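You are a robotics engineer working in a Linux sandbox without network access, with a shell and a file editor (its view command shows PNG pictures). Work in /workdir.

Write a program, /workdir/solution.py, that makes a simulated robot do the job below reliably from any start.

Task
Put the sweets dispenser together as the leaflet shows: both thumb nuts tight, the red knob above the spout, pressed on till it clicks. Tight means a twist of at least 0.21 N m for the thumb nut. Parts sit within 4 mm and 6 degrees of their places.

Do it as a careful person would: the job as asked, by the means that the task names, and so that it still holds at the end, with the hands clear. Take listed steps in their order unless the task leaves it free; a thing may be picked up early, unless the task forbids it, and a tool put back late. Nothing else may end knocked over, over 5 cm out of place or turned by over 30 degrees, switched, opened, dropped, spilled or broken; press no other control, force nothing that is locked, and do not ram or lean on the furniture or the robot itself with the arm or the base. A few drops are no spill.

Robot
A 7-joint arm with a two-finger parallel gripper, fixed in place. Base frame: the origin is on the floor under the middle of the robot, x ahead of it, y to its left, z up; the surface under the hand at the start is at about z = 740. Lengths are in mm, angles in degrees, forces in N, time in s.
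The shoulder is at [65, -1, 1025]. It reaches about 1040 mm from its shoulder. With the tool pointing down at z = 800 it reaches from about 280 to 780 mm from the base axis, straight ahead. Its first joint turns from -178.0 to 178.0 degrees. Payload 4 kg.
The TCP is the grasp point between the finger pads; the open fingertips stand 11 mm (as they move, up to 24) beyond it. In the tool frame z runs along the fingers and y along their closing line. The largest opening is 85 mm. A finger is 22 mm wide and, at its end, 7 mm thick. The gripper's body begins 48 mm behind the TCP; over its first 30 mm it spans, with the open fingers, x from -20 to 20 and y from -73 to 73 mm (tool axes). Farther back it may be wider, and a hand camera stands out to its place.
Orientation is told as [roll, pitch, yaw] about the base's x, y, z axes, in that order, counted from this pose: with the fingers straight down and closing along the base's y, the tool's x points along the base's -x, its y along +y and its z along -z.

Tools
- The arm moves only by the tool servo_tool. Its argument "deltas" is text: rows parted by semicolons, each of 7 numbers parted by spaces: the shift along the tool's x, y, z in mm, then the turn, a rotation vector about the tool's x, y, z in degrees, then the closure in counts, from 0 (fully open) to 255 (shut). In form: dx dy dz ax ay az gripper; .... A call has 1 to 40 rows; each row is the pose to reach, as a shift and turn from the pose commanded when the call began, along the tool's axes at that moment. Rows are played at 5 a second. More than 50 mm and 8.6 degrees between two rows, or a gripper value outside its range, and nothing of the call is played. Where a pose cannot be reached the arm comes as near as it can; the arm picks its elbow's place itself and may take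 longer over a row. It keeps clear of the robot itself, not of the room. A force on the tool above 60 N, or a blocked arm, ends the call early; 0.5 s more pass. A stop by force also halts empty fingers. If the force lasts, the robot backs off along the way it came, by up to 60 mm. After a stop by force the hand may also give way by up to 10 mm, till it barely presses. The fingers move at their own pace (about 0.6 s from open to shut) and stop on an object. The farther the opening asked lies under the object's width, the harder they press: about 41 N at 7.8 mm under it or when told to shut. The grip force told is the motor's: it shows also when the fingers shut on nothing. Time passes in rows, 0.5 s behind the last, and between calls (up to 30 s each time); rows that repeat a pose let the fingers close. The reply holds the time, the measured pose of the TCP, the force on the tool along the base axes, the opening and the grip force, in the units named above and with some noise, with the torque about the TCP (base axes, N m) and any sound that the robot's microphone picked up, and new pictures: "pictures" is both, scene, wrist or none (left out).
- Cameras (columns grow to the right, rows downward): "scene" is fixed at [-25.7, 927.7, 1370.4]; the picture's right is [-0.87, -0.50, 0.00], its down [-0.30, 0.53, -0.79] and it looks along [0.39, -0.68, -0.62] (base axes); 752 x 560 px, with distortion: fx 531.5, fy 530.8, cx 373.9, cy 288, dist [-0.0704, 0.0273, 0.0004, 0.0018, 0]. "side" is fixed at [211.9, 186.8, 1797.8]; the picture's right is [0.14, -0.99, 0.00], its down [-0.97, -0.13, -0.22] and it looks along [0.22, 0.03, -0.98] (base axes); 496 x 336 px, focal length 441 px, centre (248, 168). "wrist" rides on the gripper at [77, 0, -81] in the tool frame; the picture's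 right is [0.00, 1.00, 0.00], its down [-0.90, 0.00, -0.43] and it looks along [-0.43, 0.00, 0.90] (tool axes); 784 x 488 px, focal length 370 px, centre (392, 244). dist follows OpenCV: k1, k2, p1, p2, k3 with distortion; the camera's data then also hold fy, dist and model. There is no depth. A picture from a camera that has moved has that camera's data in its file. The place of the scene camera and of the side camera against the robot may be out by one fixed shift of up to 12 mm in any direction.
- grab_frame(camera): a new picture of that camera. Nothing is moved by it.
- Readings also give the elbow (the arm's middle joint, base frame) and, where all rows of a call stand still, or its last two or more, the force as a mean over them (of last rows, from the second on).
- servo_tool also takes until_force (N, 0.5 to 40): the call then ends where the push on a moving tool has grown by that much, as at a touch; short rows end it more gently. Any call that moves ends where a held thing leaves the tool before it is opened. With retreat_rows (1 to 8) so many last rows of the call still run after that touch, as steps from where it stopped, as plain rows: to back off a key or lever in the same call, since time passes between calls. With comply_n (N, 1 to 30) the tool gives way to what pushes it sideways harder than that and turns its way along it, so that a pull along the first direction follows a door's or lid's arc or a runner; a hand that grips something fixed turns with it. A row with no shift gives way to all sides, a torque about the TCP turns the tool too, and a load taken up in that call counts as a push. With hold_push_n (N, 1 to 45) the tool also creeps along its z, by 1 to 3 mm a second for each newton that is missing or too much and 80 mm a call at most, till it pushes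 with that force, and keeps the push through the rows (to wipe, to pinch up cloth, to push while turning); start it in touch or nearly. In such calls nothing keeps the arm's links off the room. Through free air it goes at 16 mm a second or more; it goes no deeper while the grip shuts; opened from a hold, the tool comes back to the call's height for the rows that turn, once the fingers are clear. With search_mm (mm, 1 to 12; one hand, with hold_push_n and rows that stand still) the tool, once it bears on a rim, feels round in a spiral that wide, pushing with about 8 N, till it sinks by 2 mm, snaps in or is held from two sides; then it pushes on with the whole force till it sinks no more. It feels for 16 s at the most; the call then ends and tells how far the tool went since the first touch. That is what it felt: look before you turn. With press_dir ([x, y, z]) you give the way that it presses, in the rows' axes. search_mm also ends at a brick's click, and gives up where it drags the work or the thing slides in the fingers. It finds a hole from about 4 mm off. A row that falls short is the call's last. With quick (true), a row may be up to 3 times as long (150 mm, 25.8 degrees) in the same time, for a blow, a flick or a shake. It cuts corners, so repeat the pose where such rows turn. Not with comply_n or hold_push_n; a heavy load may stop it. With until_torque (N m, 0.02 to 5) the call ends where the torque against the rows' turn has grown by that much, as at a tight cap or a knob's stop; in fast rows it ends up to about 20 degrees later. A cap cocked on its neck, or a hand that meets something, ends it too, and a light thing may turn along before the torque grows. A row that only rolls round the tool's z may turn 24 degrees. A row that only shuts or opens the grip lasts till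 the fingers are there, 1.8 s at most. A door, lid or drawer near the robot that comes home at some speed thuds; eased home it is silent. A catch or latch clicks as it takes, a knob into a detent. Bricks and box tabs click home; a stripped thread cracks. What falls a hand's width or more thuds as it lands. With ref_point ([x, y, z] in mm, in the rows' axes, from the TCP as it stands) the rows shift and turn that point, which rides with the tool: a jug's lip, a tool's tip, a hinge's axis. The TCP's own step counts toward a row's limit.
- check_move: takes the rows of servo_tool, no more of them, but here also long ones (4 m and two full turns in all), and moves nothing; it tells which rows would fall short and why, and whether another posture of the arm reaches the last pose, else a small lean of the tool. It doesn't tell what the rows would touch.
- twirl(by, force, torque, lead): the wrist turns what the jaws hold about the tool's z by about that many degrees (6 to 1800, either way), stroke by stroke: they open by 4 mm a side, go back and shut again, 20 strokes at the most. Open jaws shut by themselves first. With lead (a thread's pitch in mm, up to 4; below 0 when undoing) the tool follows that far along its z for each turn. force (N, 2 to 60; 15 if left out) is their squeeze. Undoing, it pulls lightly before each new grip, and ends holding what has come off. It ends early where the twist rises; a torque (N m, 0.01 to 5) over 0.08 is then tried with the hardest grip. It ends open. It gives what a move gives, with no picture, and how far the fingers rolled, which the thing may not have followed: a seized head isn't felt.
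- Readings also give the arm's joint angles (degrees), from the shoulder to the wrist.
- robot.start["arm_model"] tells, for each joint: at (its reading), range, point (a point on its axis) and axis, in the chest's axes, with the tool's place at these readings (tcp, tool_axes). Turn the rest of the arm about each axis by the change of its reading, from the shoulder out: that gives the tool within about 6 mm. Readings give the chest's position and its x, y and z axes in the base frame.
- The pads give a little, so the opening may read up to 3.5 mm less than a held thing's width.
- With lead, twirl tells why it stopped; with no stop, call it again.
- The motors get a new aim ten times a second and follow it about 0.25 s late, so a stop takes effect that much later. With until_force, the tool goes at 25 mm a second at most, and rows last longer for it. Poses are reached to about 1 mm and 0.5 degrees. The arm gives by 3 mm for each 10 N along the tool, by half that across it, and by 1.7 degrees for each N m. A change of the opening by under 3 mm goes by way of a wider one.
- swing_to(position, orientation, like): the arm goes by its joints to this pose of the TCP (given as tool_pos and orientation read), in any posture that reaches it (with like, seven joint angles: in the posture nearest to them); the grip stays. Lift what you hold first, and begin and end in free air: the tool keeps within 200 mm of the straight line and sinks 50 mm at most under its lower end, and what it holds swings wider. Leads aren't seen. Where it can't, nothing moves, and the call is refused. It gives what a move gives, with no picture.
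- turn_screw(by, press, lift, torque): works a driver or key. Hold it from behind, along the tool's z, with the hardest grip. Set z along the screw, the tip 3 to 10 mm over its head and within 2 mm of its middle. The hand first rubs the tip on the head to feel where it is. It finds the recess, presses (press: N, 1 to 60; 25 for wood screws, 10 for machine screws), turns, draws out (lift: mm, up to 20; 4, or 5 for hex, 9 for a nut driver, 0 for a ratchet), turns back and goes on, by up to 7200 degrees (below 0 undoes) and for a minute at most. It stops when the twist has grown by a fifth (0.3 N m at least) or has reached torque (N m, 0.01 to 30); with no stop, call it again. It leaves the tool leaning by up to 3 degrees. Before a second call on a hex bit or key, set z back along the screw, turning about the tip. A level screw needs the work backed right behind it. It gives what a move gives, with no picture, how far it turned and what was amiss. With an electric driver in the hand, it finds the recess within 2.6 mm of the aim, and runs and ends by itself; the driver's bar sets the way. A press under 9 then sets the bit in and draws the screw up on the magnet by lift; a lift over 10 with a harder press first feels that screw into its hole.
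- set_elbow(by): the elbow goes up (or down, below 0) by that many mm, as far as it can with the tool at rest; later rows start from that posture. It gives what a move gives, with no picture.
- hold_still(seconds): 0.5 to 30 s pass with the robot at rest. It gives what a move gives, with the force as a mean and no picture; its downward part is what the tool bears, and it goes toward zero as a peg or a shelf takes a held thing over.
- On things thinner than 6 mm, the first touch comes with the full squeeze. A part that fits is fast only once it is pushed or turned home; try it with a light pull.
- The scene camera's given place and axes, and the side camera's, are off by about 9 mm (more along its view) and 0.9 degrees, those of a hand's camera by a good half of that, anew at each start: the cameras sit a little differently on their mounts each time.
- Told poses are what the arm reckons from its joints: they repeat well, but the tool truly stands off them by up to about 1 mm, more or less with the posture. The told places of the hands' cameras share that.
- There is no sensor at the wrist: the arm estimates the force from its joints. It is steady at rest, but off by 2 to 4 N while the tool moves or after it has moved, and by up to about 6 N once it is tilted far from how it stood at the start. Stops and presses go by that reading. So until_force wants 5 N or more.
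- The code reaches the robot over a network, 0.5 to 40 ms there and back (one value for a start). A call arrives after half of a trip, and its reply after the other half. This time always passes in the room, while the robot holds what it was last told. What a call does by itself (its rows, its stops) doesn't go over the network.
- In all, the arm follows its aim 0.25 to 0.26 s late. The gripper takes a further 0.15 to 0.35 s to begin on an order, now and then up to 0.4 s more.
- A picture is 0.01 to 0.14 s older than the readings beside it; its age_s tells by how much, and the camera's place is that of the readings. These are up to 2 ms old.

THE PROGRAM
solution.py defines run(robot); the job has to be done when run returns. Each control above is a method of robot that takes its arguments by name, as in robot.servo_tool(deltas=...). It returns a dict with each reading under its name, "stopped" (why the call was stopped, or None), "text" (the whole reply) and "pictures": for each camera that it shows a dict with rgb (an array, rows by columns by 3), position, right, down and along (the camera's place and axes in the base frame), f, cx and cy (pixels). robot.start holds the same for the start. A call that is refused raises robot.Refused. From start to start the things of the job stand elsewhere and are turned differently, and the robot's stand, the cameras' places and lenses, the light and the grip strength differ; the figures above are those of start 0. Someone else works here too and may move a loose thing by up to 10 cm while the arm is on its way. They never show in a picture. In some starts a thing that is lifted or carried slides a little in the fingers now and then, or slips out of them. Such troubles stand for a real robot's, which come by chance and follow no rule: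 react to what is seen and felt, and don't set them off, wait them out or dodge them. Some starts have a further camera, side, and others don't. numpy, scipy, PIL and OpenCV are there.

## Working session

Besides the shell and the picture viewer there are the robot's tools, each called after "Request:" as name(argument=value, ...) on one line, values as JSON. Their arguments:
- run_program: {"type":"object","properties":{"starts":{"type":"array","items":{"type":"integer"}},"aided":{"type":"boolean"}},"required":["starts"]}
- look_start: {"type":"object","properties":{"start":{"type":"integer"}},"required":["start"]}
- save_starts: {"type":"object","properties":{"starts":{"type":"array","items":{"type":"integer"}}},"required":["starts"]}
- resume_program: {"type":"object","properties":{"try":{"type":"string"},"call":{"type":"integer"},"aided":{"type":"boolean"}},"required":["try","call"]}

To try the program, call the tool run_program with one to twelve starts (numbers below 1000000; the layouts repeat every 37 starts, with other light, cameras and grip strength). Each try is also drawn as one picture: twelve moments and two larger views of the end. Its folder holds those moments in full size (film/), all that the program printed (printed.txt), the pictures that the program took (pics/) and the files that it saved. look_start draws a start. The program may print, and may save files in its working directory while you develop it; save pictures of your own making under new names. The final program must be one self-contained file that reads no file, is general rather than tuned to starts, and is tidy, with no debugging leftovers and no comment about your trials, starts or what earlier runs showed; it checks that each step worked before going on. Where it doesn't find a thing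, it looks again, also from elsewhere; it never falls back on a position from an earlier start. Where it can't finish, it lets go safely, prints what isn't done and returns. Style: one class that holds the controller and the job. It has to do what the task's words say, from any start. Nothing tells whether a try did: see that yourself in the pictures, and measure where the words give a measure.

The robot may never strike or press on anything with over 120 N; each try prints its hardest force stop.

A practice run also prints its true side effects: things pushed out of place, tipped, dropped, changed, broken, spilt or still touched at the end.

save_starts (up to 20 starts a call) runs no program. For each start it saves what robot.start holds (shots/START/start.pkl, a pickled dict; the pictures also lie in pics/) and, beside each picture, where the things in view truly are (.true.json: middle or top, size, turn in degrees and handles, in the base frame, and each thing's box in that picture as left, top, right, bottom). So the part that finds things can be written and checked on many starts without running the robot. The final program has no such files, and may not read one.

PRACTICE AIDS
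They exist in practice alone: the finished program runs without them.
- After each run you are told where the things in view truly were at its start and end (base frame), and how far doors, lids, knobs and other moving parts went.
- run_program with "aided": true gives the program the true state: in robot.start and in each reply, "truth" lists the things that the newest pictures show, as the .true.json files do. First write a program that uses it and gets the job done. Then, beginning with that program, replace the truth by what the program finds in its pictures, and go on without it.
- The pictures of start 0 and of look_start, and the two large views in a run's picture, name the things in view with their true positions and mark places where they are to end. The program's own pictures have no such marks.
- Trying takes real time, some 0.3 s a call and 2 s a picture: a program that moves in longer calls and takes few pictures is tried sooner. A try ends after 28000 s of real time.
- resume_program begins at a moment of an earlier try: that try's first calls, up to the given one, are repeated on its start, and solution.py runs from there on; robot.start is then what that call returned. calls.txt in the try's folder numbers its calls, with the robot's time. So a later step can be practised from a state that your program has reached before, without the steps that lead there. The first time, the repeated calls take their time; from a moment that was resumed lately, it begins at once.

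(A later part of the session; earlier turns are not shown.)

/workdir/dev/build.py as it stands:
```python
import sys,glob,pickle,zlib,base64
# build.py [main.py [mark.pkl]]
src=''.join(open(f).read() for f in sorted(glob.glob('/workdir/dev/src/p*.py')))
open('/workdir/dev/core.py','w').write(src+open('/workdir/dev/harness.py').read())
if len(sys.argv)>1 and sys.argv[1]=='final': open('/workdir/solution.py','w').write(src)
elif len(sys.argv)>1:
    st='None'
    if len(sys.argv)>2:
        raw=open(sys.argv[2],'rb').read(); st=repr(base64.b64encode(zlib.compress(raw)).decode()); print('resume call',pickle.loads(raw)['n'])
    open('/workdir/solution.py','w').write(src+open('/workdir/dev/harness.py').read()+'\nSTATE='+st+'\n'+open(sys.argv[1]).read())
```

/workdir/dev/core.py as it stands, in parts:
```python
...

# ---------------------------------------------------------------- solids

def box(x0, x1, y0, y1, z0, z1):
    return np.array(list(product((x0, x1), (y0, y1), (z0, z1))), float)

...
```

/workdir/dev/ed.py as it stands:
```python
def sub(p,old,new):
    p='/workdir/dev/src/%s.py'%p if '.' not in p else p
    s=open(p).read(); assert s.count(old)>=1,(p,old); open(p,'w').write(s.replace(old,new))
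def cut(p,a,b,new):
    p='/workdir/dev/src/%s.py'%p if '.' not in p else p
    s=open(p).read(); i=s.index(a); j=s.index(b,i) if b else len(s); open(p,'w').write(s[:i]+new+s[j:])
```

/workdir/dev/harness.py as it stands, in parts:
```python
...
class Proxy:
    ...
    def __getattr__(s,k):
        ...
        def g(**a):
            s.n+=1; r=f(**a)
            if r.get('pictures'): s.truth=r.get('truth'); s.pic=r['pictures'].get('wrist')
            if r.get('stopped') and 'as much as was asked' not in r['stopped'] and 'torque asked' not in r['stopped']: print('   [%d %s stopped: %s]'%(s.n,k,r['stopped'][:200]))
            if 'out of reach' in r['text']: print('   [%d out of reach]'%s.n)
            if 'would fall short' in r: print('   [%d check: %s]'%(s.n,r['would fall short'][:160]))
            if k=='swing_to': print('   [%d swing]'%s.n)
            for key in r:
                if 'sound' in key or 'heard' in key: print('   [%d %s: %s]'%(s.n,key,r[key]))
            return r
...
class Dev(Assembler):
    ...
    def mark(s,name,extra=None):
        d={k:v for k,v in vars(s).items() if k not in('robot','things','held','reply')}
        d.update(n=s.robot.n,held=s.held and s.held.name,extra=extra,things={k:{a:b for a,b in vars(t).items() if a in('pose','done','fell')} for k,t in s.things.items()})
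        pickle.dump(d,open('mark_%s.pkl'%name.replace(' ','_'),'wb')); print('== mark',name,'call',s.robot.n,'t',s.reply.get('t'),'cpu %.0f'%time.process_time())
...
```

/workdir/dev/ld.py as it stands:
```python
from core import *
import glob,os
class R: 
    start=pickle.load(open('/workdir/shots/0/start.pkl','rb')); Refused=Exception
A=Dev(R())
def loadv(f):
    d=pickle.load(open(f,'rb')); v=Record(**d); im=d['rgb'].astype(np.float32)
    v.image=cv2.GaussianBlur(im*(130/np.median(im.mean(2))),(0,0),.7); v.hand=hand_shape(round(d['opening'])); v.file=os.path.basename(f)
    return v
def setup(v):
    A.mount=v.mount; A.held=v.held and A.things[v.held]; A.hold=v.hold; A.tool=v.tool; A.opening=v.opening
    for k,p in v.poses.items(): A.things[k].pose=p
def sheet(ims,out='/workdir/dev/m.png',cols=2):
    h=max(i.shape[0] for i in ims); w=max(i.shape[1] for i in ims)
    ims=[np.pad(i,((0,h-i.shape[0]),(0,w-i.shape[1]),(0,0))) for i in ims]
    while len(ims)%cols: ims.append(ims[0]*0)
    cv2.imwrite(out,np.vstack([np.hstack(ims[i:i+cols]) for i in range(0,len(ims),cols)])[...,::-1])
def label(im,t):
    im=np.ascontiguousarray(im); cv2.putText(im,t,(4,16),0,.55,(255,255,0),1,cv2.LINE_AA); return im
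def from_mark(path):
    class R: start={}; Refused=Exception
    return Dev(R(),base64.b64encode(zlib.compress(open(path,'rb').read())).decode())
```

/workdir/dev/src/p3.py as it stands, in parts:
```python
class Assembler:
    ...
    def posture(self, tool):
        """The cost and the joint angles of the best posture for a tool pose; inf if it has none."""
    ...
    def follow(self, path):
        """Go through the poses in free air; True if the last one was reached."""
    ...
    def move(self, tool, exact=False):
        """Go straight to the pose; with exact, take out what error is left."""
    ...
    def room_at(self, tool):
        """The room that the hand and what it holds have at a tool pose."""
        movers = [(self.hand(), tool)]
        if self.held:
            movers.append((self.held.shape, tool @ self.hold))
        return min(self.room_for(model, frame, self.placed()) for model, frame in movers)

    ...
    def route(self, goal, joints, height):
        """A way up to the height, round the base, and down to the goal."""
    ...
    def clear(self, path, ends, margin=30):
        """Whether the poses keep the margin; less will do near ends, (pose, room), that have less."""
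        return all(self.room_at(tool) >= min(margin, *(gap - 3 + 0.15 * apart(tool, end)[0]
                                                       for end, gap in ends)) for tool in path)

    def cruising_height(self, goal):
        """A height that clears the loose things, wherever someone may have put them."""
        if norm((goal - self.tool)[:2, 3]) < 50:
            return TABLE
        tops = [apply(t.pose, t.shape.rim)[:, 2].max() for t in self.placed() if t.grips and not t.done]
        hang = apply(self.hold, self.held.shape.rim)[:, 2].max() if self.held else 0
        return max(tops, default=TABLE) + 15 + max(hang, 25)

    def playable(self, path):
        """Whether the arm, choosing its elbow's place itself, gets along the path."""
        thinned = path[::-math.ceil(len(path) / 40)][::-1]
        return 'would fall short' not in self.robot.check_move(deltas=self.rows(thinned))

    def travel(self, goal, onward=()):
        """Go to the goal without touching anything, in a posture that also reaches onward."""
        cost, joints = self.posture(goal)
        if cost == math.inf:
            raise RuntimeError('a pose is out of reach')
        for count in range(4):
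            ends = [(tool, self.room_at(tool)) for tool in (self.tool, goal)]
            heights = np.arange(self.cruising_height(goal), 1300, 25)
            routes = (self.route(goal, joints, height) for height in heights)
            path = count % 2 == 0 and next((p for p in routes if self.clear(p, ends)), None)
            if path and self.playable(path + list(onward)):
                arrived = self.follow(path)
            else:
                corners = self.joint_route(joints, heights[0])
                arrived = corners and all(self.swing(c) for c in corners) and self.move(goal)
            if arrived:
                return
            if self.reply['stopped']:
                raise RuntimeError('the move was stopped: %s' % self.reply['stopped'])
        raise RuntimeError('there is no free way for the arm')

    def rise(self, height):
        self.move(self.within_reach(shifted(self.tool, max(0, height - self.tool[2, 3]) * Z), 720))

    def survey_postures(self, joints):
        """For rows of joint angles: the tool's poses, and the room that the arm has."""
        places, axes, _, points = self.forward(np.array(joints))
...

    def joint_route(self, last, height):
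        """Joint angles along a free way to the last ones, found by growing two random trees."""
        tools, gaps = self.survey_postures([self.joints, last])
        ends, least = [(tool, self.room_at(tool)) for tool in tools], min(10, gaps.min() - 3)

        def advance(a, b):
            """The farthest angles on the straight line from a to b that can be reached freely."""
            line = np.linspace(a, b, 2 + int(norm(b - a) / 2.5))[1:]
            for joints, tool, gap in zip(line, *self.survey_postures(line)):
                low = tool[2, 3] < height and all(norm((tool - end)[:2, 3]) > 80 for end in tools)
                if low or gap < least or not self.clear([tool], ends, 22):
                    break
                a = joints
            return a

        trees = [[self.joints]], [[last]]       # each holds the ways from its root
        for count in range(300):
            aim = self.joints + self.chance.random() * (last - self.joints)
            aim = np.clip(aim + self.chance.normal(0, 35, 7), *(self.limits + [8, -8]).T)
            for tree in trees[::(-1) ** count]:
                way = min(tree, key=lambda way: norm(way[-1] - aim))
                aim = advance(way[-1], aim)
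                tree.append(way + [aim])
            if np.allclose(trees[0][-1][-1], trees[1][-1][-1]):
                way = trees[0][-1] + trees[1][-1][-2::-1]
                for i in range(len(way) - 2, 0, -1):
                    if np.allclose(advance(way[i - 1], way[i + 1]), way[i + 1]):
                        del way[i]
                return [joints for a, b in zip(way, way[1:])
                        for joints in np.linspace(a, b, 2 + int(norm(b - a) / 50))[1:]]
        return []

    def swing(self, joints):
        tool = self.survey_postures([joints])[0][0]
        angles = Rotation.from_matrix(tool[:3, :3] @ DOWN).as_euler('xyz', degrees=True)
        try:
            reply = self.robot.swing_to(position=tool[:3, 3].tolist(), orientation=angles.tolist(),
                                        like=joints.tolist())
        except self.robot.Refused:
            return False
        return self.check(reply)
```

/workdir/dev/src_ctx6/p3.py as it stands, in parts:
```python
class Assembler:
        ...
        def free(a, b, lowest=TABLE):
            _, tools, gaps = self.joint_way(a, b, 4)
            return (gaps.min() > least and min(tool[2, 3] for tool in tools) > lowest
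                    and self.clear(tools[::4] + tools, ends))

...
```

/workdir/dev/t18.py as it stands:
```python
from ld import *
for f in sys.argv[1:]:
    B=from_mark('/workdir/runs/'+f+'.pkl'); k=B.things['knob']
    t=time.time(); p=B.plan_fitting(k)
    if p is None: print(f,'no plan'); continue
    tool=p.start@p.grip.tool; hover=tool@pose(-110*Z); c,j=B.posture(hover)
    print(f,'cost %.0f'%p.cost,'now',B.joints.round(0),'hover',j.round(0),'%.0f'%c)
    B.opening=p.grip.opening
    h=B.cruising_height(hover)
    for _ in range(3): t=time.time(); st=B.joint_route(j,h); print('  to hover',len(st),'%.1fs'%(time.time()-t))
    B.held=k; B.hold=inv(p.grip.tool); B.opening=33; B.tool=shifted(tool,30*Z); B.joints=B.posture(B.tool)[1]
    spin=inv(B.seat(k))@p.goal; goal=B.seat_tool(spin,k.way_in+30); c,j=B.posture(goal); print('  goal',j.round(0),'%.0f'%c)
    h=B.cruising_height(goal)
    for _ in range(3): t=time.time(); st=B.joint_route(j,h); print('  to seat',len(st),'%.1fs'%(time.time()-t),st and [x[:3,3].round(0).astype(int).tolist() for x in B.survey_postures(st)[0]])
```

```bash
cd /workdir/dev && python3 - <<'E'
from ed import *
cut('p3',"    def travel(self","    def rise(self",'''    def travel(self, goal, onward=()):
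        """Go to the goal without touching anything, in a posture that also reaches onward.

        Rows, in which the arm picks its posture, serve as long as that need not change much.
        """
        cost, joints = self.posture(goal)
        if cost == math.inf:
            raise RuntimeError('a pose is out of reach')
        alike = norm((joints - self.joints)[[2, 4, 5]]) < 90
        for by_rows in (alike, not alike) * 2:
            height = self.cruising_height(goal)
            if by_rows:
                ends = [(tool, self.room_at(tool)) for tool in (self.tool, goal)]
                routes = (self.route(goal, joints, z) for z in np.arange(height, 1300, 25))
                path = next((path for path in routes if self.clear(path, ends)), None)
                arrived = path and self.playable(path + list(onward)) and self.follow(path)
            else:
                way = self.joint_route(joints, height)
                arrived = way and all(self.swing(step) for step in way) and self.move(goal)
            if arrived:
                return
            if arrived is False and self.reply['stopped']:
                raise RuntimeError('the move was stopped: %s' % self.reply['stopped'])
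        raise RuntimeError('there is no free way for the arm')

''')
cut('p3',"    def joint_route(self","    def swing(self",'''    def joint_route(self, last, height):
        """Joint angles along a free way to the last ones, clear of things under the height."""
        tools, gaps = self.postures([self.joints, last])
        ends, least = [(tool, self.room_at(tool)) for tool in tools], min(10, gaps.min() - 3)

        def advance(a, b):
            """The farthest angles on the straight line from a to b that can be reached freely."""
            line = np.linspace(a, b, 2 + int(norm(b - a) / 3))[1:]
            for joints, tool, gap in zip(line, *self.postures(line)):
                low = tool[2, 3] < height and all(norm((tool - end)[:2, 3]) > 80 for end in tools)
                if low or gap < least or not self.clear([tool], ends, 25):
                    break
                a = joints
            return a

        way = connect(self.joints, last, self.limits + [8, -8], advance, self.chance)
        for pull, i in product((1, 0.5, 0.25) * 2, range(1, len(way) - 1)):     # pull it taut
            corner = way[i] + pull * ((way[i - 1] + way[i + 1]) / 2 - way[i])
            if all(np.allclose(advance(corner, other), other) for other in way[i - 1:i + 2:2]):
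                way[i] = corner
        return [joints for a, b in zip(way, way[1:])
                for joints in np.linspace(a, b, 2 + int(norm(b - a) / 50))[1:]]

''')
sub('p3','survey_postures','postures')
sub('p1',"""

# ---------------------------------------------------------------- solids
""",'''

def connect(first, last, limits, advance, chance):
    """The corners of a way from first to last, found by growing a random tree from either end.

    advance(a, b) tells how far the straight line from a to b is free.  Gives [] if there is none.
    """
    trees, aim = ([[first]], [[last]]), last    # a tree holds the ways from its root
    for count in range(400):
        for tree in trees[::(-1) ** count]:
            way = min(tree, key=lambda way: norm(way[-1] - aim))
            aim = advance(way[-1], aim)
            tree.append(way + [aim])
        if np.allclose(trees[0][-1][-1], trees[1][-1][-1]):
            return trees[0][-1] + trees[1][-1][-2::-1]
        aim = first + chance.random() * (last - first) + chance.normal(0, 10 + count / 8, len(first))
        aim = np.clip(aim, *limits.T)
    return []


# ---------------------------------------------------------------- solids
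''')
E
python3 build.py && sed -i 's/survey_postures/postures/; s/range(3)/range(2)/' t18.py && OMP_NUM_THREADS=1 python3 t18.py 043_start24/mark_knob460 043_start26/mark_knob401 043_start26/mark_knob444 043_start8/mark_knob431
```

```text
043_start24/mark_knob460 cost 174 now [ 58.  34.  11.  76.  -6.  70. -92.] hover [  41.   72.   -0.   36.   33.  103. -132.] 29
  to hover 4 1.8s
  to hover 4 1.8s
  goal [ 78.  45. -29. 126.  93.  71.  56.] 60
  to seat 18 10.5s [[606, 190, 845], [614, 198, 890], [612, 181, 927], [586, 180, 952], [534, 210, 965], [468, 254, 965], [390, 304, 948], [354, 329, 923], [329, 345, 903], [314, 356, 888], [304, 364, 878], [294, 369, 875], [284, 373, 872], [272, 378, 870], [260, 386, 867], [248, 395, 865], [242, 406, 858], [235, 416, 851]]
  to seat 13 9.3s [[577, 176, 842], [553, 193, 887], [515, 191, 916], [470, 163, 927], [435, 142, 932], [416, 164, 929], [395, 222, 918], [361, 284, 908], [323, 333, 900], [289, 368, 892], [261, 392, 882], [245, 406, 867], [235, 416, 851]]
043_start26/mark_knob401 cost 187 now [ 53.  34.  11.  77.  -7.  70. -86.] hover [-11.  54.   0. 109. 135. -72. -14.] 48
  to hover 8 4.0s
  to hover 11 2.6s
  goal [  68.   22.   -0.  133.  -71.  -12. -129.] 46
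  to seat 11 8.9s [[389, 277, 854], [531, 259, 906], [575, 292, 944], [600, 322, 987], [591, 363, 1021], [562, 401, 1051], [502, 440, 1067], [422, 471, 1078], [253, 493, 1065], [204, 455, 989], [278, 377, 859]]
  to seat 7 8.6s [[252, 346, 861], [171, 450, 889], [124, 518, 895], [115, 528, 886], [191, 487, 879], [215, 427, 877], [278, 377, 859]]
043_start26/mark_knob444 cost 195 now [ 165.   78.   63.  123.   19.   -1. -113.] hover [ 41.  53.   0. 114. 101. -62. -15.] 48
  to hover 0 5.3s
  to hover 0 4.6s
  goal [  68.   22.   -0.  133.  -71.  -12. -129.] 46
  to seat 16 7.4s [[101, 577, 868], [98, 618, 955], [103, 647, 1034], [145, 680, 1025], [176, 696, 1011], [186, 698, 1023], [183, 683, 1054], [187, 646, 1058], [202, 589, 1021], [203, 522, 976], [236, 376, 839], [246, 368, 845], [255, 364, 850], [264, 366, 854], [271, 367, 858], [278, 377, 859]]
  to seat 8 6.8s [[122, 586, 939], [126, 619, 1082], [131, 621, 1174], [150, 599, 1160], [172, 555, 1075], [192, 498, 983], [221, 439, 911], [278, 377, 859]]
043_start8/mark_knob431 cost 183 now [-60.  86. -62. 137.  -3. -32.  96.] hover [ 64.  52.   0. 136. -74. -62. -10.] 49
  to hover 17 8.8s
  to hover 13 8.9s
  goal [ 74.  31.   0. 132.  90.  38.  75.] 45
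  to seat 14 8.1s [[550, 156, 798], [582, 181, 833], [632, 245, 929], [602, 431, 1095], [500, 533, 1097], [377, 590, 1043], [275, 584, 968], [226, 538, 905], [219, 486, 868], [237, 446, 856], [250, 411, 855], [271, 379, 856], [306, 348, 855], [346, 313, 853]]
  to seat 17 9.9s [[554, 176, 830], [557, 189, 847], [559, 200, 864], [560, 208, 867], [560, 216, 871], [561, 224, 875], [604, 236, 898], [633, 178, 913], [559, 182, 920], [472, 217, 954], [348, 293, 921], [295, 320, 904], [267, 331, 891], [261, 329, 878], [279, 319, 864], [311, 310, 855], [346, 313, 853]]
```

```bash
cd /workdir/dev && python3 - <<'E'
from ed import *
sub('p3',"            height = self.cruising_height(goal)\n            if by_rows:","            height, earlier = self.cruising_height(goal), self.reply\n            if by_rows:")
sub('p3',"if arrived is False and self.reply['stopped']:","if self.reply is not earlier and self.reply['stopped']:")
sub('harness.py',"if k=='swing_to': print('   [%d swing]'%s.n)","if k=='swing_to': print('   [%d swing joints off %.1f]'%(s.n,np.abs(np.subtract(r['joint angles'],a['like'])).max()))")
sub('harness.py',"s.n+=1; r=f(**a)","""s.n+=1
            try: r=f(**a)
            except s.Refused as e: print('   [%d %s REFUSED %s]'%(s.n,k,str(e)[:200])); raise""")
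E
cd .. && python3 dev/build.py dev/m11.py runs/043_start24/mark_knob460.pkl
```

```text
resume call 460
```

Request:
resume_program(try="043_start24", call=460, aided=true)

```text
start 24: the program crashed; ended at 1369 s after 0 calls; force stops 0; side effects: none; picture: runs/044_start24/film.png
truly, at the start (base frame, mm): catch dish middle [162.0, 356.0, 751.0], turned -116.0 degrees; wheel housing middle [50.0, 505.0, 766.0], turned -46.0 degrees; paddle wheel middle [-10.0, 613.0, 759.0], turned -38.0 degrees; sweets hopper middle [164.0, 727.0, 797.0], turned 56.0 degrees; hopper baffle middle [720.0, 267.0, 770.0], turned 126.0 degrees; hopper lid middle [389.0, 265.0, 754.0], turned -116.0 degrees; sweets ticket middle [467.0, 108.0, 770.0], turned -9.0 degrees; thumb nut middle [-61.0, 547.0, 747.0], turned -13.0 degrees; thumb nut middle [502.0, 398.0, 747.0], turned -11.0 degrees; dispenser knob middle [590.0, 148.0, 752.0], turned -100.0 degrees; ticket rest middle [467.0, 110.0, 748.0], turned -9.0 degrees; dispenser stand middle [287.0, 457.0, 808.0], turned -45.0 degrees; leaflet middle [587.0, 612.0, 873.0], turned -49.0 degrees
truly, at the end (base frame, mm): catch dish middle [249.0, 418.0, 761.0], turned -45.0 degrees; wheel housing middle [318.0, 487.0, 836.0], turned -45.0 degrees; paddle wheel middle [311.0, 480.0, 840.0], turned -46.0 degrees; sweets hopper middle [319.0, 487.0, 921.0], turned 135.0 degrees; hopper baffle middle [720.0, 267.0, 770.0], turned 126.0 degrees; hopper lid middle [389.0, 265.0, 754.0], turned -116.0 degrees; sweets ticket middle [467.0, 108.0, 770.0], turned -9.0 degrees; thumb nut middle [249.0, 556.0, 876.0], turned 68.0 degrees; thumb nut middle [386.0, 418.0, 876.0], turned -86.0 degrees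; dispenser knob middle [590.0, 148.0, 752.0], turned -100.0 degrees; dispenser stand middle [287.0, 457.0, 808.0], turned -45.0 degrees; leaflet middle [587.0, 612.0, 873.0], turned -49.0 degrees; ticket rest middle [467.0, 110.0, 748.0], turned -9.0 degrees
placed 6 N 21.5 []
Traceback (most recent call last):
  File "solution.py", line 1675, in run
    try: a.assemble()
         ~~~~~~~~~~^^
  File "solution.py", line 1517, in assemble
    self.install(thing)
    ~~~~~~~~~~~~^^^^^^^
  File "solution.py", line 1673, in <lambda>
    if STATE: a.take_stock=lambda:None; inst=a.install; a.install=lambda t: t.done or inst(t)
                                                                                      ~~~~^^^
  File "solution.py", line 1502, in install
    if self.attempt(thing):
       ~~~~~~~~~~~~^^^^^^^
  File "solution.py", line 1668, in attempt
    s.mark(thing.name+str(s.robot.n)); return super().attempt(thing)
    ~~~~~~^^^^^^^^^^^^^^^^^^^^^^^^^^^
  File "solution.py", line 1579, in mark
    pickle.dump(d,open('mark_%s.pkl'%name.replace(' ','_'),'wb')); print('== mark',name,'call',s.robot.n,'t',s.reply.get('t'),'cpu %.0f'%time.process_time())
    ~~~~~~~~~~~^^^^^^^^^^^^^^^^^^^^^^^^^^^^^^^^^^^^^^^^^^^^^^^^^^
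AttributeError: Can't get local object 'run.<locals>.<lambda>'
```

```bash
cd /workdir/dev && python3 - <<'E'
from ed import *
sub('harness.py',"if k not in('robot','things','held','reply')}","if k not in('robot','things','held','reply') and not callable(v)}")
E
cd .. && python3 dev/build.py dev/m11.py runs/043_start24/mark_knob460.pkl
```

```text
resume call 460
```

Request:
resume_program(try="043_start24", call=460, aided=true)

```text
start 24: the program ran to its end; ended at 1606 s after 176 calls; force stops 0; side effects: none; picture: runs/045_start24/film.png
truly, at the start (base frame, mm): catch dish middle [162.0, 356.0, 751.0], turned -116.0 degrees; wheel housing middle [50.0, 505.0, 766.0], turned -46.0 degrees; paddle wheel middle [-10.0, 613.0, 759.0], turned -38.0 degrees; sweets hopper middle [164.0, 727.0, 797.0], turned 56.0 degrees; hopper baffle middle [720.0, 267.0, 770.0], turned 126.0 degrees; hopper lid middle [389.0, 265.0, 754.0], turned -116.0 degrees; sweets ticket middle [467.0, 108.0, 770.0], turned -9.0 degrees; thumb nut middle [-61.0, 547.0, 747.0], turned -13.0 degrees; thumb nut middle [502.0, 398.0, 747.0], turned -11.0 degrees; dispenser knob middle [590.0, 148.0, 752.0], turned -100.0 degrees; ticket rest middle [467.0, 110.0, 748.0], turned -9.0 degrees; dispenser stand middle [287.0, 457.0, 808.0], turned -45.0 degrees; leaflet middle [587.0, 612.0, 873.0], turned -49.0 degrees
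truly, at the end (base frame, mm): catch dish middle [249.0, 418.0, 761.0], turned -45.0 degrees; wheel housing middle [318.0, 487.0, 836.0], turned -45.0 degrees; paddle wheel middle [313.0, 482.0, 840.0], turned -45.0 degrees; sweets hopper middle [319.0, 487.0, 921.0], turned 135.0 degrees; hopper baffle middle [319.0, 487.0, 938.0], turned 135.0 degrees; hopper lid middle [318.0, 487.0, 984.0], turned -45.0 degrees; sweets ticket middle [319.0, 486.0, 1007.0], turned 135.0 degrees; thumb nut middle [249.0, 556.0, 876.0], turned 68.0 degrees; thumb nut middle [386.0, 418.0, 876.0], turned -86.0 degrees; dispenser knob middle [285.0, 455.0, 840.0], turned -45.0 degrees; dispenser stand middle [287.0, 457.0, 808.0], turned -45.0 degrees; leaflet middle [587.0, 612.0, 873.0], turned -49.0 degrees
placed 10 N 16.6 []
```

```bash
cd /workdir && cut -c1-170 $(ls -d runs/* | tail -1)/log.txt | grep -v "place_again\|follow_stand" | head -90
```

```text
== mark knob460 call 460 t 1369.2 cpu 4
  find knob v[74, 75] 1.32 at [590. 150. 752.] up [ 0. -0.  1.] yaw 20 err [-0.  2. -0.] tyaw -100.0 tilt 0
  plan knob 178 (grip 16 w33, 45, 52) cpu 2
   [486 swing joints off 1.0]
   [487 swing joints off 0.3]
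   [488 swing joints off 0.4]
   [489 swing joints off 0.3]
   [490 swing joints off 0.1]
   [491 swing joints off 0.5]
   [492 swing joints off 0.5]
   [493 swing joints off 1.1]
   [494 swing joints off 0.4]
   [495 swing joints off 0.3]
   [496 swing joints off 0.4]
   [497 swing joints off 0.3]
   [498 swing joints off 0.2]
   [499 swing joints off 0.2]
   [500 swing joints off 0.1]
  v079 inspect knob 0.69 d [ 0.9 -0.4 -0.8] [ 0.1 -0.2  0.2] err [-0.5  0.8 -1.5] yaw -1.0 tilt 90
  v080 inspect knob 0.63 d [ 0.  -0.   0.5] [-0.1  0.1 -0. ] err [ 0.5  0.7 -0.9] yaw -6.2 tilt 90
   [509 heard: snap]
  offer True short -0.6 [-0.7, -1.3, 0.0]
The knob is in place.
== mark baffle511 call 511 t 1444.5 cpu 14
   [512 swing joints off 0.8]
   [513 swing joints off 0.5]
   [514 swing joints off 0.2]
   [515 swing joints off 1.2]
   [516 swing joints off 1.0]
   [517 swing joints off 0.9]
   [518 swing joints off 0.9]
   [519 swing joints off 0.4]
  find baffle v[84, 85] 1.32 at [721. 268. 770.] up [ 0. -0.  1.] yaw -234 err [ 1.  1. -0.] tyaw 126.0 tilt 0
  plan baffle 14 (grip 0 w13, 0, 0) cpu 0
  v089 inspect baffle 0.85 d [ 0.3 -0.  -0.4] [ 0.  -0.3 -0.1] err [ 0.2  1.6 -1.2] yaw 0.1 tilt 0
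  v090 inspect baffle 0.84 d [-0.   0.  -0.1] [0. 0. 0.] err [-0.2  1.6 -1.1] yaw 0.1 tilt 0
  offer True short 0.4 [-1.7, -1.2, 1.8]
  v095 confirm baffle 0.78 d [-0.2  0.3  0.4] [ 0.2 -0.  -0.2] err [-0.6  2.   0.2] yaw -0.5 tilt 0
  seated True [-0.6  0.2  0.8] [1.  0.3]
The baffle is in place.
== mark lid557 call 557 t 1508.3 cpu 19
  find lid v[96, 97] 1.36 at [389. 267. 754.] up [0. 0. 1.] yaw 64 err [ 0.  2. -0.] tyaw -116.0 tilt 0
  plan lid 4 (grip 0 w15, 0, 0) cpu 0
  v101 inspect lid 0.82 d [ 0.4  0.4 -0.5] [ 0.1  0.  -0.3] err [ 0.1  1.4 -0.6] yaw 0.4 tilt 0
  v102 inspect lid 0.80 d [ 0.   0.  -0.1] [ 0. -0.  0.] err [-0.1  0.8 -0.5] yaw -0.1 tilt 0
  offer True short 0.3 [-0.7, -0.1, 0.0]
  v107 confirm lid 0.84 d [-0.8 -0.4  0.1] [ 0.4  0.3 -0. ] err [-0.   1.  -0.1] yaw -0.2 tilt 0
  seated True [-0.2 -0.9  0.4] [1.  0.5]
The lid is in place.
== mark ticket595 call 595 t 1551.2 cpu 22
  find rest with ticket v[108, 109] 1.16 at [468. 112. 748.] up [ 0. -0.  1.] yaw -9 err [ 1.  2. -0.] tyaw -9.0 tilt 0
  plan ticket 10 (grip 0 w3, 4, 0) cpu 0
  v113 inspect ticket 0.90 d [-0.1 -0.3  0.4] [-0.1 -0.2  0. ] err [-1.6  2.   0.3] yaw -0.1 tilt 0
  v114 inspect ticket 0.90 d [-0.1  0.1  0.2] [ 0.3  0.2 -0. ] err [-0.7  1.7 -0.1] yaw -0.2 tilt 0
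  offer True short 0.7 [-0.4, 0.3, 2.6]
  v119 confirm ticket 0.88 d [0.7 0.7 0.1] [ 0.8 -0.3  0.1] err [-0.6  2.4  0.7] yaw -0.1 tilt 0
  seated True [-0.   1.1  0.8] [1.  1.1]
The ticket is in place.
```

```bash
cd /workdir && ls -d runs/* | tail -3
python3 dev/build.py dev/m11.py runs/043_start14/mark_wheel123.pkl
```

```text
runs/043_start9
runs/044_start24
runs/045_start24
resume call 123
```

Request:
resume_program(try="043_start14", call=123, aided=true)

```text
start 14: the program ran to its end; ended at 1292 s after 428 calls; force stops 0; side effects: none; picture: runs/046_start14/film.png
truly, at the start (base frame, mm): catch dish middle [696.0, 231.0, 751.0], turned 63.0 degrees; wheel housing middle [386.0, 629.0, 766.0], turned 147.0 degrees; paddle wheel middle [265.0, 637.0, 759.0], turned -59.0 degrees; sweets hopper middle [185.0, 777.0, 797.0], turned 27.0 degrees; hopper baffle middle [361.0, 249.0, 770.0], turned -45.0 degrees; hopper lid middle [517.0, 278.0, 754.0], turned 133.0 degrees; sweets ticket middle [528.0, 71.0, 770.0], turned -35.0 degrees; thumb nut middle [158.0, 478.0, 747.0], turned 44.0 degrees; thumb nut middle [688.0, 355.0, 747.0], turned -125.0 degrees; dispenser knob middle [585.0, 439.0, 752.0], turned 135.0 degrees; ticket rest middle [529.0, 72.0, 748.0], turned -35.0 degrees
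truly, at the end (base frame, mm): catch dish middle [320.0, 418.0, 761.0], turned 135.0 degrees; wheel housing middle [389.0, 489.0, 836.0], turned 135.0 degrees; paddle wheel middle [383.0, 483.0, 840.0], turned -45.0 degrees; sweets hopper middle [388.0, 488.0, 921.0], turned -45.0 degrees; hopper baffle middle [389.0, 487.0, 938.0], turned -45.0 degrees; hopper lid middle [388.0, 488.0, 984.0], turned -44.0 degrees; sweets ticket middle [389.0, 489.0, 1007.0], turned 136.0 degrees; thumb nut middle [320.0, 556.0, 876.0], turned 109.0 degrees; thumb nut middle [458.0, 420.0, 876.0], turned 150.0 degrees; dispenser knob middle [355.0, 456.0, 840.0], turned -45.0 degrees; dispenser stand middle [358.0, 457.0, 808.0], turned -45.0 degrees; leaflet middle [621.0, 643.0, 873.0], turned -44.0 degrees
placed 10 N 26.6 []
```

```bash
cd /workdir; cut -c1-170 runs/046_start14/log.txt | grep -v "place_again\|follow_stand\|swing" | head -60; grep -c swing runs/046_start14/log.txt
```

```text
== mark wheel123 call 123 t 175.1 cpu 4
  find wheel v[35, 36] 1.21 at [265. 637. 759.] up [ 1.  0. -0.] yaw -60 err [-0. -0. -0.] tyaw -59.0 tilt 90
  plan wheel 124 (grip 70 w8, 0, 29) cpu 3
  v040 inspect wheel 0.89 d [ 0.5 -0.2 -0.1] [-0.   0.  -0.2] err [-0.8  0.7 -0. ] yaw 0.5 tilt 90
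  v041 inspect wheel 0.89 d [0.  0.  0.1] [ 0.1 -0.2  0. ] err [-0.4  0.8 -0.4] yaw -0.0 tilt 90
  offer True short 0.4 [-0.4, -1.2, 0.8]
  v046 confirm wheel 0.89 d [-0.1  0.   0.2] [-2.5 -2.3  0.1] err [-0.8  0.4 -0.1] yaw -0.0 tilt 90
  seated True [-0.8  0.1  0.6] [1.  3.6]
The wheel is in place.
== mark hopper160 call 160 t 229.9 cpu 10
  find hopper v[47, 48] 1.31 at [184. 777. 797.] up [-0. -0.  1.] yaw 27 err [-1.  0.  0.] tyaw 27.0 tilt 0
  plan hopper 90 (grip 60 w2, 14, 15) cpu 0
  v052 inspect hopper 0.83 d [-0.4  0.5 -0.7] [0.3 0.3 0.2] err [-0.9 -0.2 -1.1] yaw -0.1 tilt 1
  v053 inspect hopper 0.83 d [-0.  -0.1 -0.1] [ 0. -0. -0.] err [-1.5 -0.3 -0.6] yaw -0.0 tilt 0
  offer True short 0.1 [-0.7, -1.6, -0.5]
  v056 confirm hopper 0.92 d [-0.5 -0.2 -0.4] [-0.1  0.1 -0.1] err [-0.9 -0.5 -1.1] yaw -0.1 tilt 0
  seated True [ 0.  -0.6 -0.3] [0.5 0.2]
The hopper is in place.
== mark left nut198 call 198 t 274.3 cpu 14
  find left nut v[57, 58] 1.34 at [157. 477. 747.] up [0. 0. 1.] yaw 10 err [-1. -1.  0.] tyaw 44.0 tilt 0
  plan left nut 10 (grip 0 w28, 0, 0) cpu 0
  v062 inspect left nut 0.62 d [-0.2 -0.  -0.9] [ 0.  -0.1  0. ] err [-0.7  0.7 -0.9] yaw -3.9 tilt 0
  v063 inspect left nut 0.64 d [-0.  -0.  -0.2] [ 0.1 -0.   0. ] err [-0.8  0.5 -0.6] yaw -4.0 tilt 0
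  offer True short 6.4 [0.3, -0.9, -0.8]
  tighten N 32.2 ssssSSffFffffffS
The left nut is in place.
== mark right nut281 call 281 t 669.3 cpu 15
  find right nut v[65, 66] 1.41 at [687. 355. 747.] up [ 0. -0.  1.] yaw 10 err [-1.  0.  0.] tyaw -125.0 tilt 0
  plan right nut 25 (grip 0 w28, 0, 0) cpu 0
  v070 inspect right nut 0.68 d [-0.  -0.1 -0.1] [-0.2 -0.5 -0. ] err [-0.3 -0.   0.4] yaw 15.0 tilt 0
  v071 inspect right nut 0.75 d [-0.1 -0.  -0.1] [-0.1 -0.1  0. ] err [-1.2 -0.1  0.3] yaw -14.9 tilt 0
  offer True short 7.1 [0.1, 0.2, 0.0]
  tighten N 31.3 ssssSSFfffffffFfFS
The right nut is in place.
== mark knob368 call 368 t 1031.7 cpu 17
  find knob v[73, 74] 1.31 at [584. 439. 752.] up [0. 0. 1.] yaw 21 err [-1. -0. -0.] tyaw 135.0 tilt 0
  plan knob 156 (grip 32 w33, 60, 30) cpu 4
  v078 inspect knob 0.73 d [ 0.1 -0.3 -0.5] [-0.5  0.5 -0. ] err [-0.7 -0.3 -0.2] yaw 0.3 tilt 90
  v079 inspect knob 0.76 d [-0.1 -0.2 -0.2] [-0.3  0.3 -0. ] err [-1.5 -1.4  0.2] yaw 0.2 tilt 90
   [417 heard: snap]
  offer True short -0.8 [-0.7, -2.0, 0.5]
The knob is in place.
== mark baffle419 call 419 t 1109.5 cpu 31
  find baffle v[82, 83] 1.24 at [360. 249. 770.] up [-0.  0.  1.] yaw -225 err [-1.  0. -0.] tyaw -45.0 tilt 0
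  plan baffle 2 (grip 0 w13, 0, 0) cpu 0
  v087 inspect baffle 0.89 d [ 0.1  0.1 -0.3] [ 0.2 -0.1 -0.2] err [-0.8  0.3 -0.7] yaw -0.1 tilt 0
  v088 inspect baffle 0.91 d [-0.   0.1 -0. ] [ 0.1  0.1 -0.1] err [-1.4 -0.1 -0.4] yaw -0.2 tilt 0
  offer True short 0.5 [-1.5, -0.8, 0.6]
  v093 confirm baffle 0.72 d [ 0.8 -0.5  0.2] [-0.5  0.4 -0.1] err [-1.2  0.6  0. ] yaw 0.2 tilt 0
  seated True [0.8 0.1 0.6] [1.1 0.7]
The baffle is in place.
== mark lid460 call 460 t 1169.1 cpu 35
  find lid v[94, 95] 1.37 at [515. 279. 754.] up [ 0. -0.  1.] yaw -227 err [-2.  1. -0.] tyaw 133.0 tilt 0
  plan lid 7 (grip 0 w15, 0, 0) cpu 0
   [485 check: row 31, 32, 33 (row 31: joint 6, 7 at its end (1 is at the shoulder); short by 3.0 mm and 74.0 degrees; another posture of the arm reaches the last pose)]
  v099 inspect lid 0.76 d [-0.5  0.1 -0.5] [ 0.4  0.4 -0.2] err [-0.1 -0.3 -0.7] yaw -0.1 tilt 0
  v100 inspect lid 0.77 d [-0. -0. -0.] [ 0.1  0.1 -0.1] err [-0.2 -0.3 -0.8] yaw -0.3 tilt 1
  offer True short 0.7 [-0.2, 0.2, 1.7]
  v105 confirm lid 0.84 d [ 0.4  0.3 -0.2] [0.5 0.8 0.4] err [-0.3 -0.1 -0. ] yaw -0.4 tilt 0
  seated True [0.  0.3 0.5] [0.7 1.3]
33
```

View /workdir/runs/046_start14/film.png

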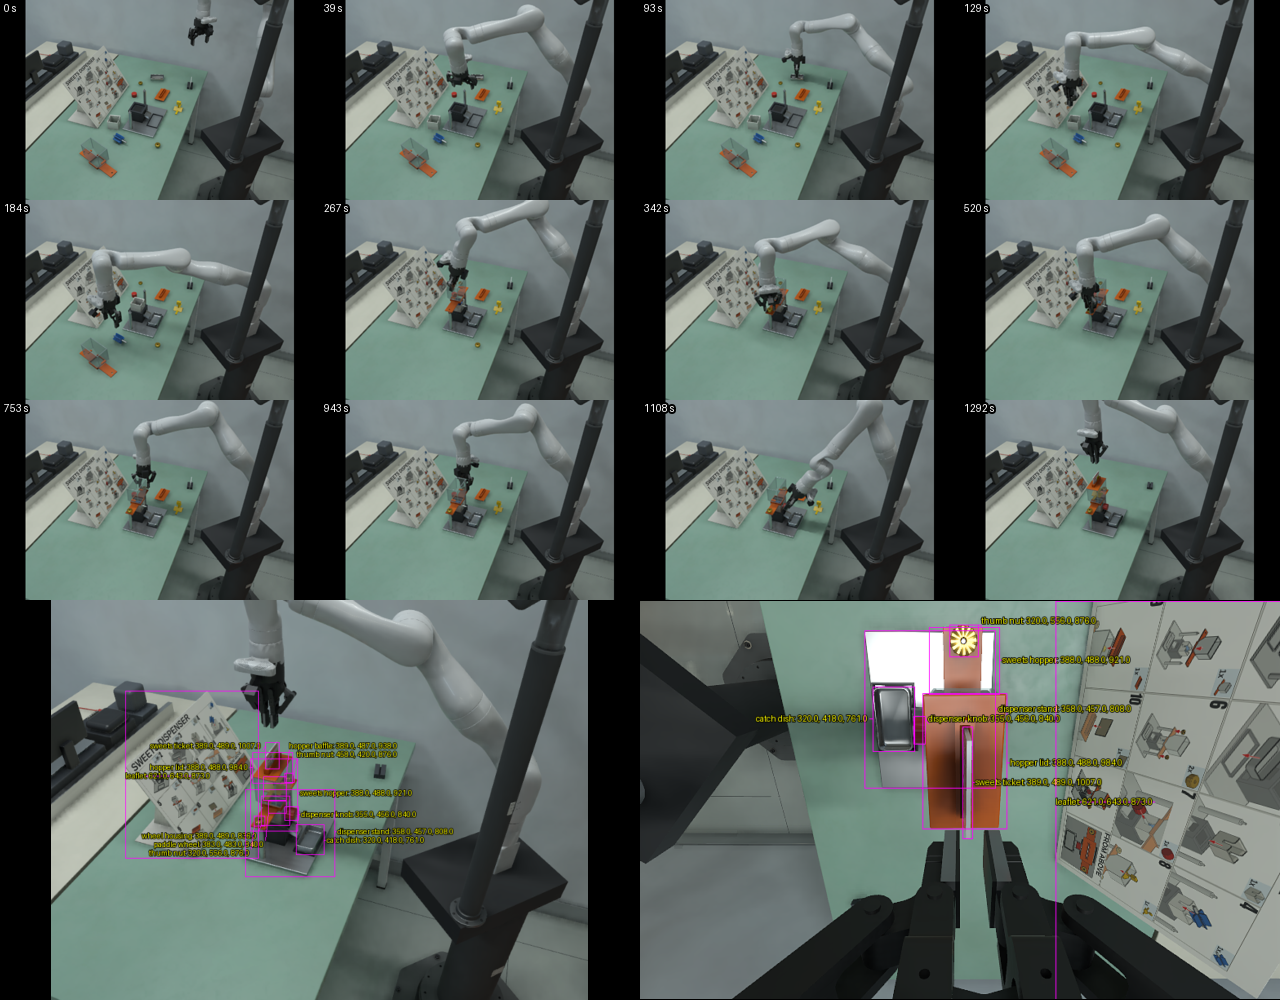

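```bash
cd /workdir && ls -l --time-style=full-iso runs/046_start14/mark_wheel123.pkl runs/046_start14/film.png runs/045_start24/mark_knob460.pkl runs/045_start24/film.png | cut -c24-; python3 dev/build.py dev/m11.py
```

```text
t  927097 1970-01-01 00:00:00.000000000 +0000 runs/045_start24/film.png
t   73220 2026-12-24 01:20:52.239910029 +0000 runs/045_start24/mark_knob460.pkl
t 1187586 1970-01-01 00:00:00.000000000 +0000 runs/046_start14/film.png
t   73150 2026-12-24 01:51:02.029249872 +0000 runs/046_start14/mark_wheel123.pkl
```

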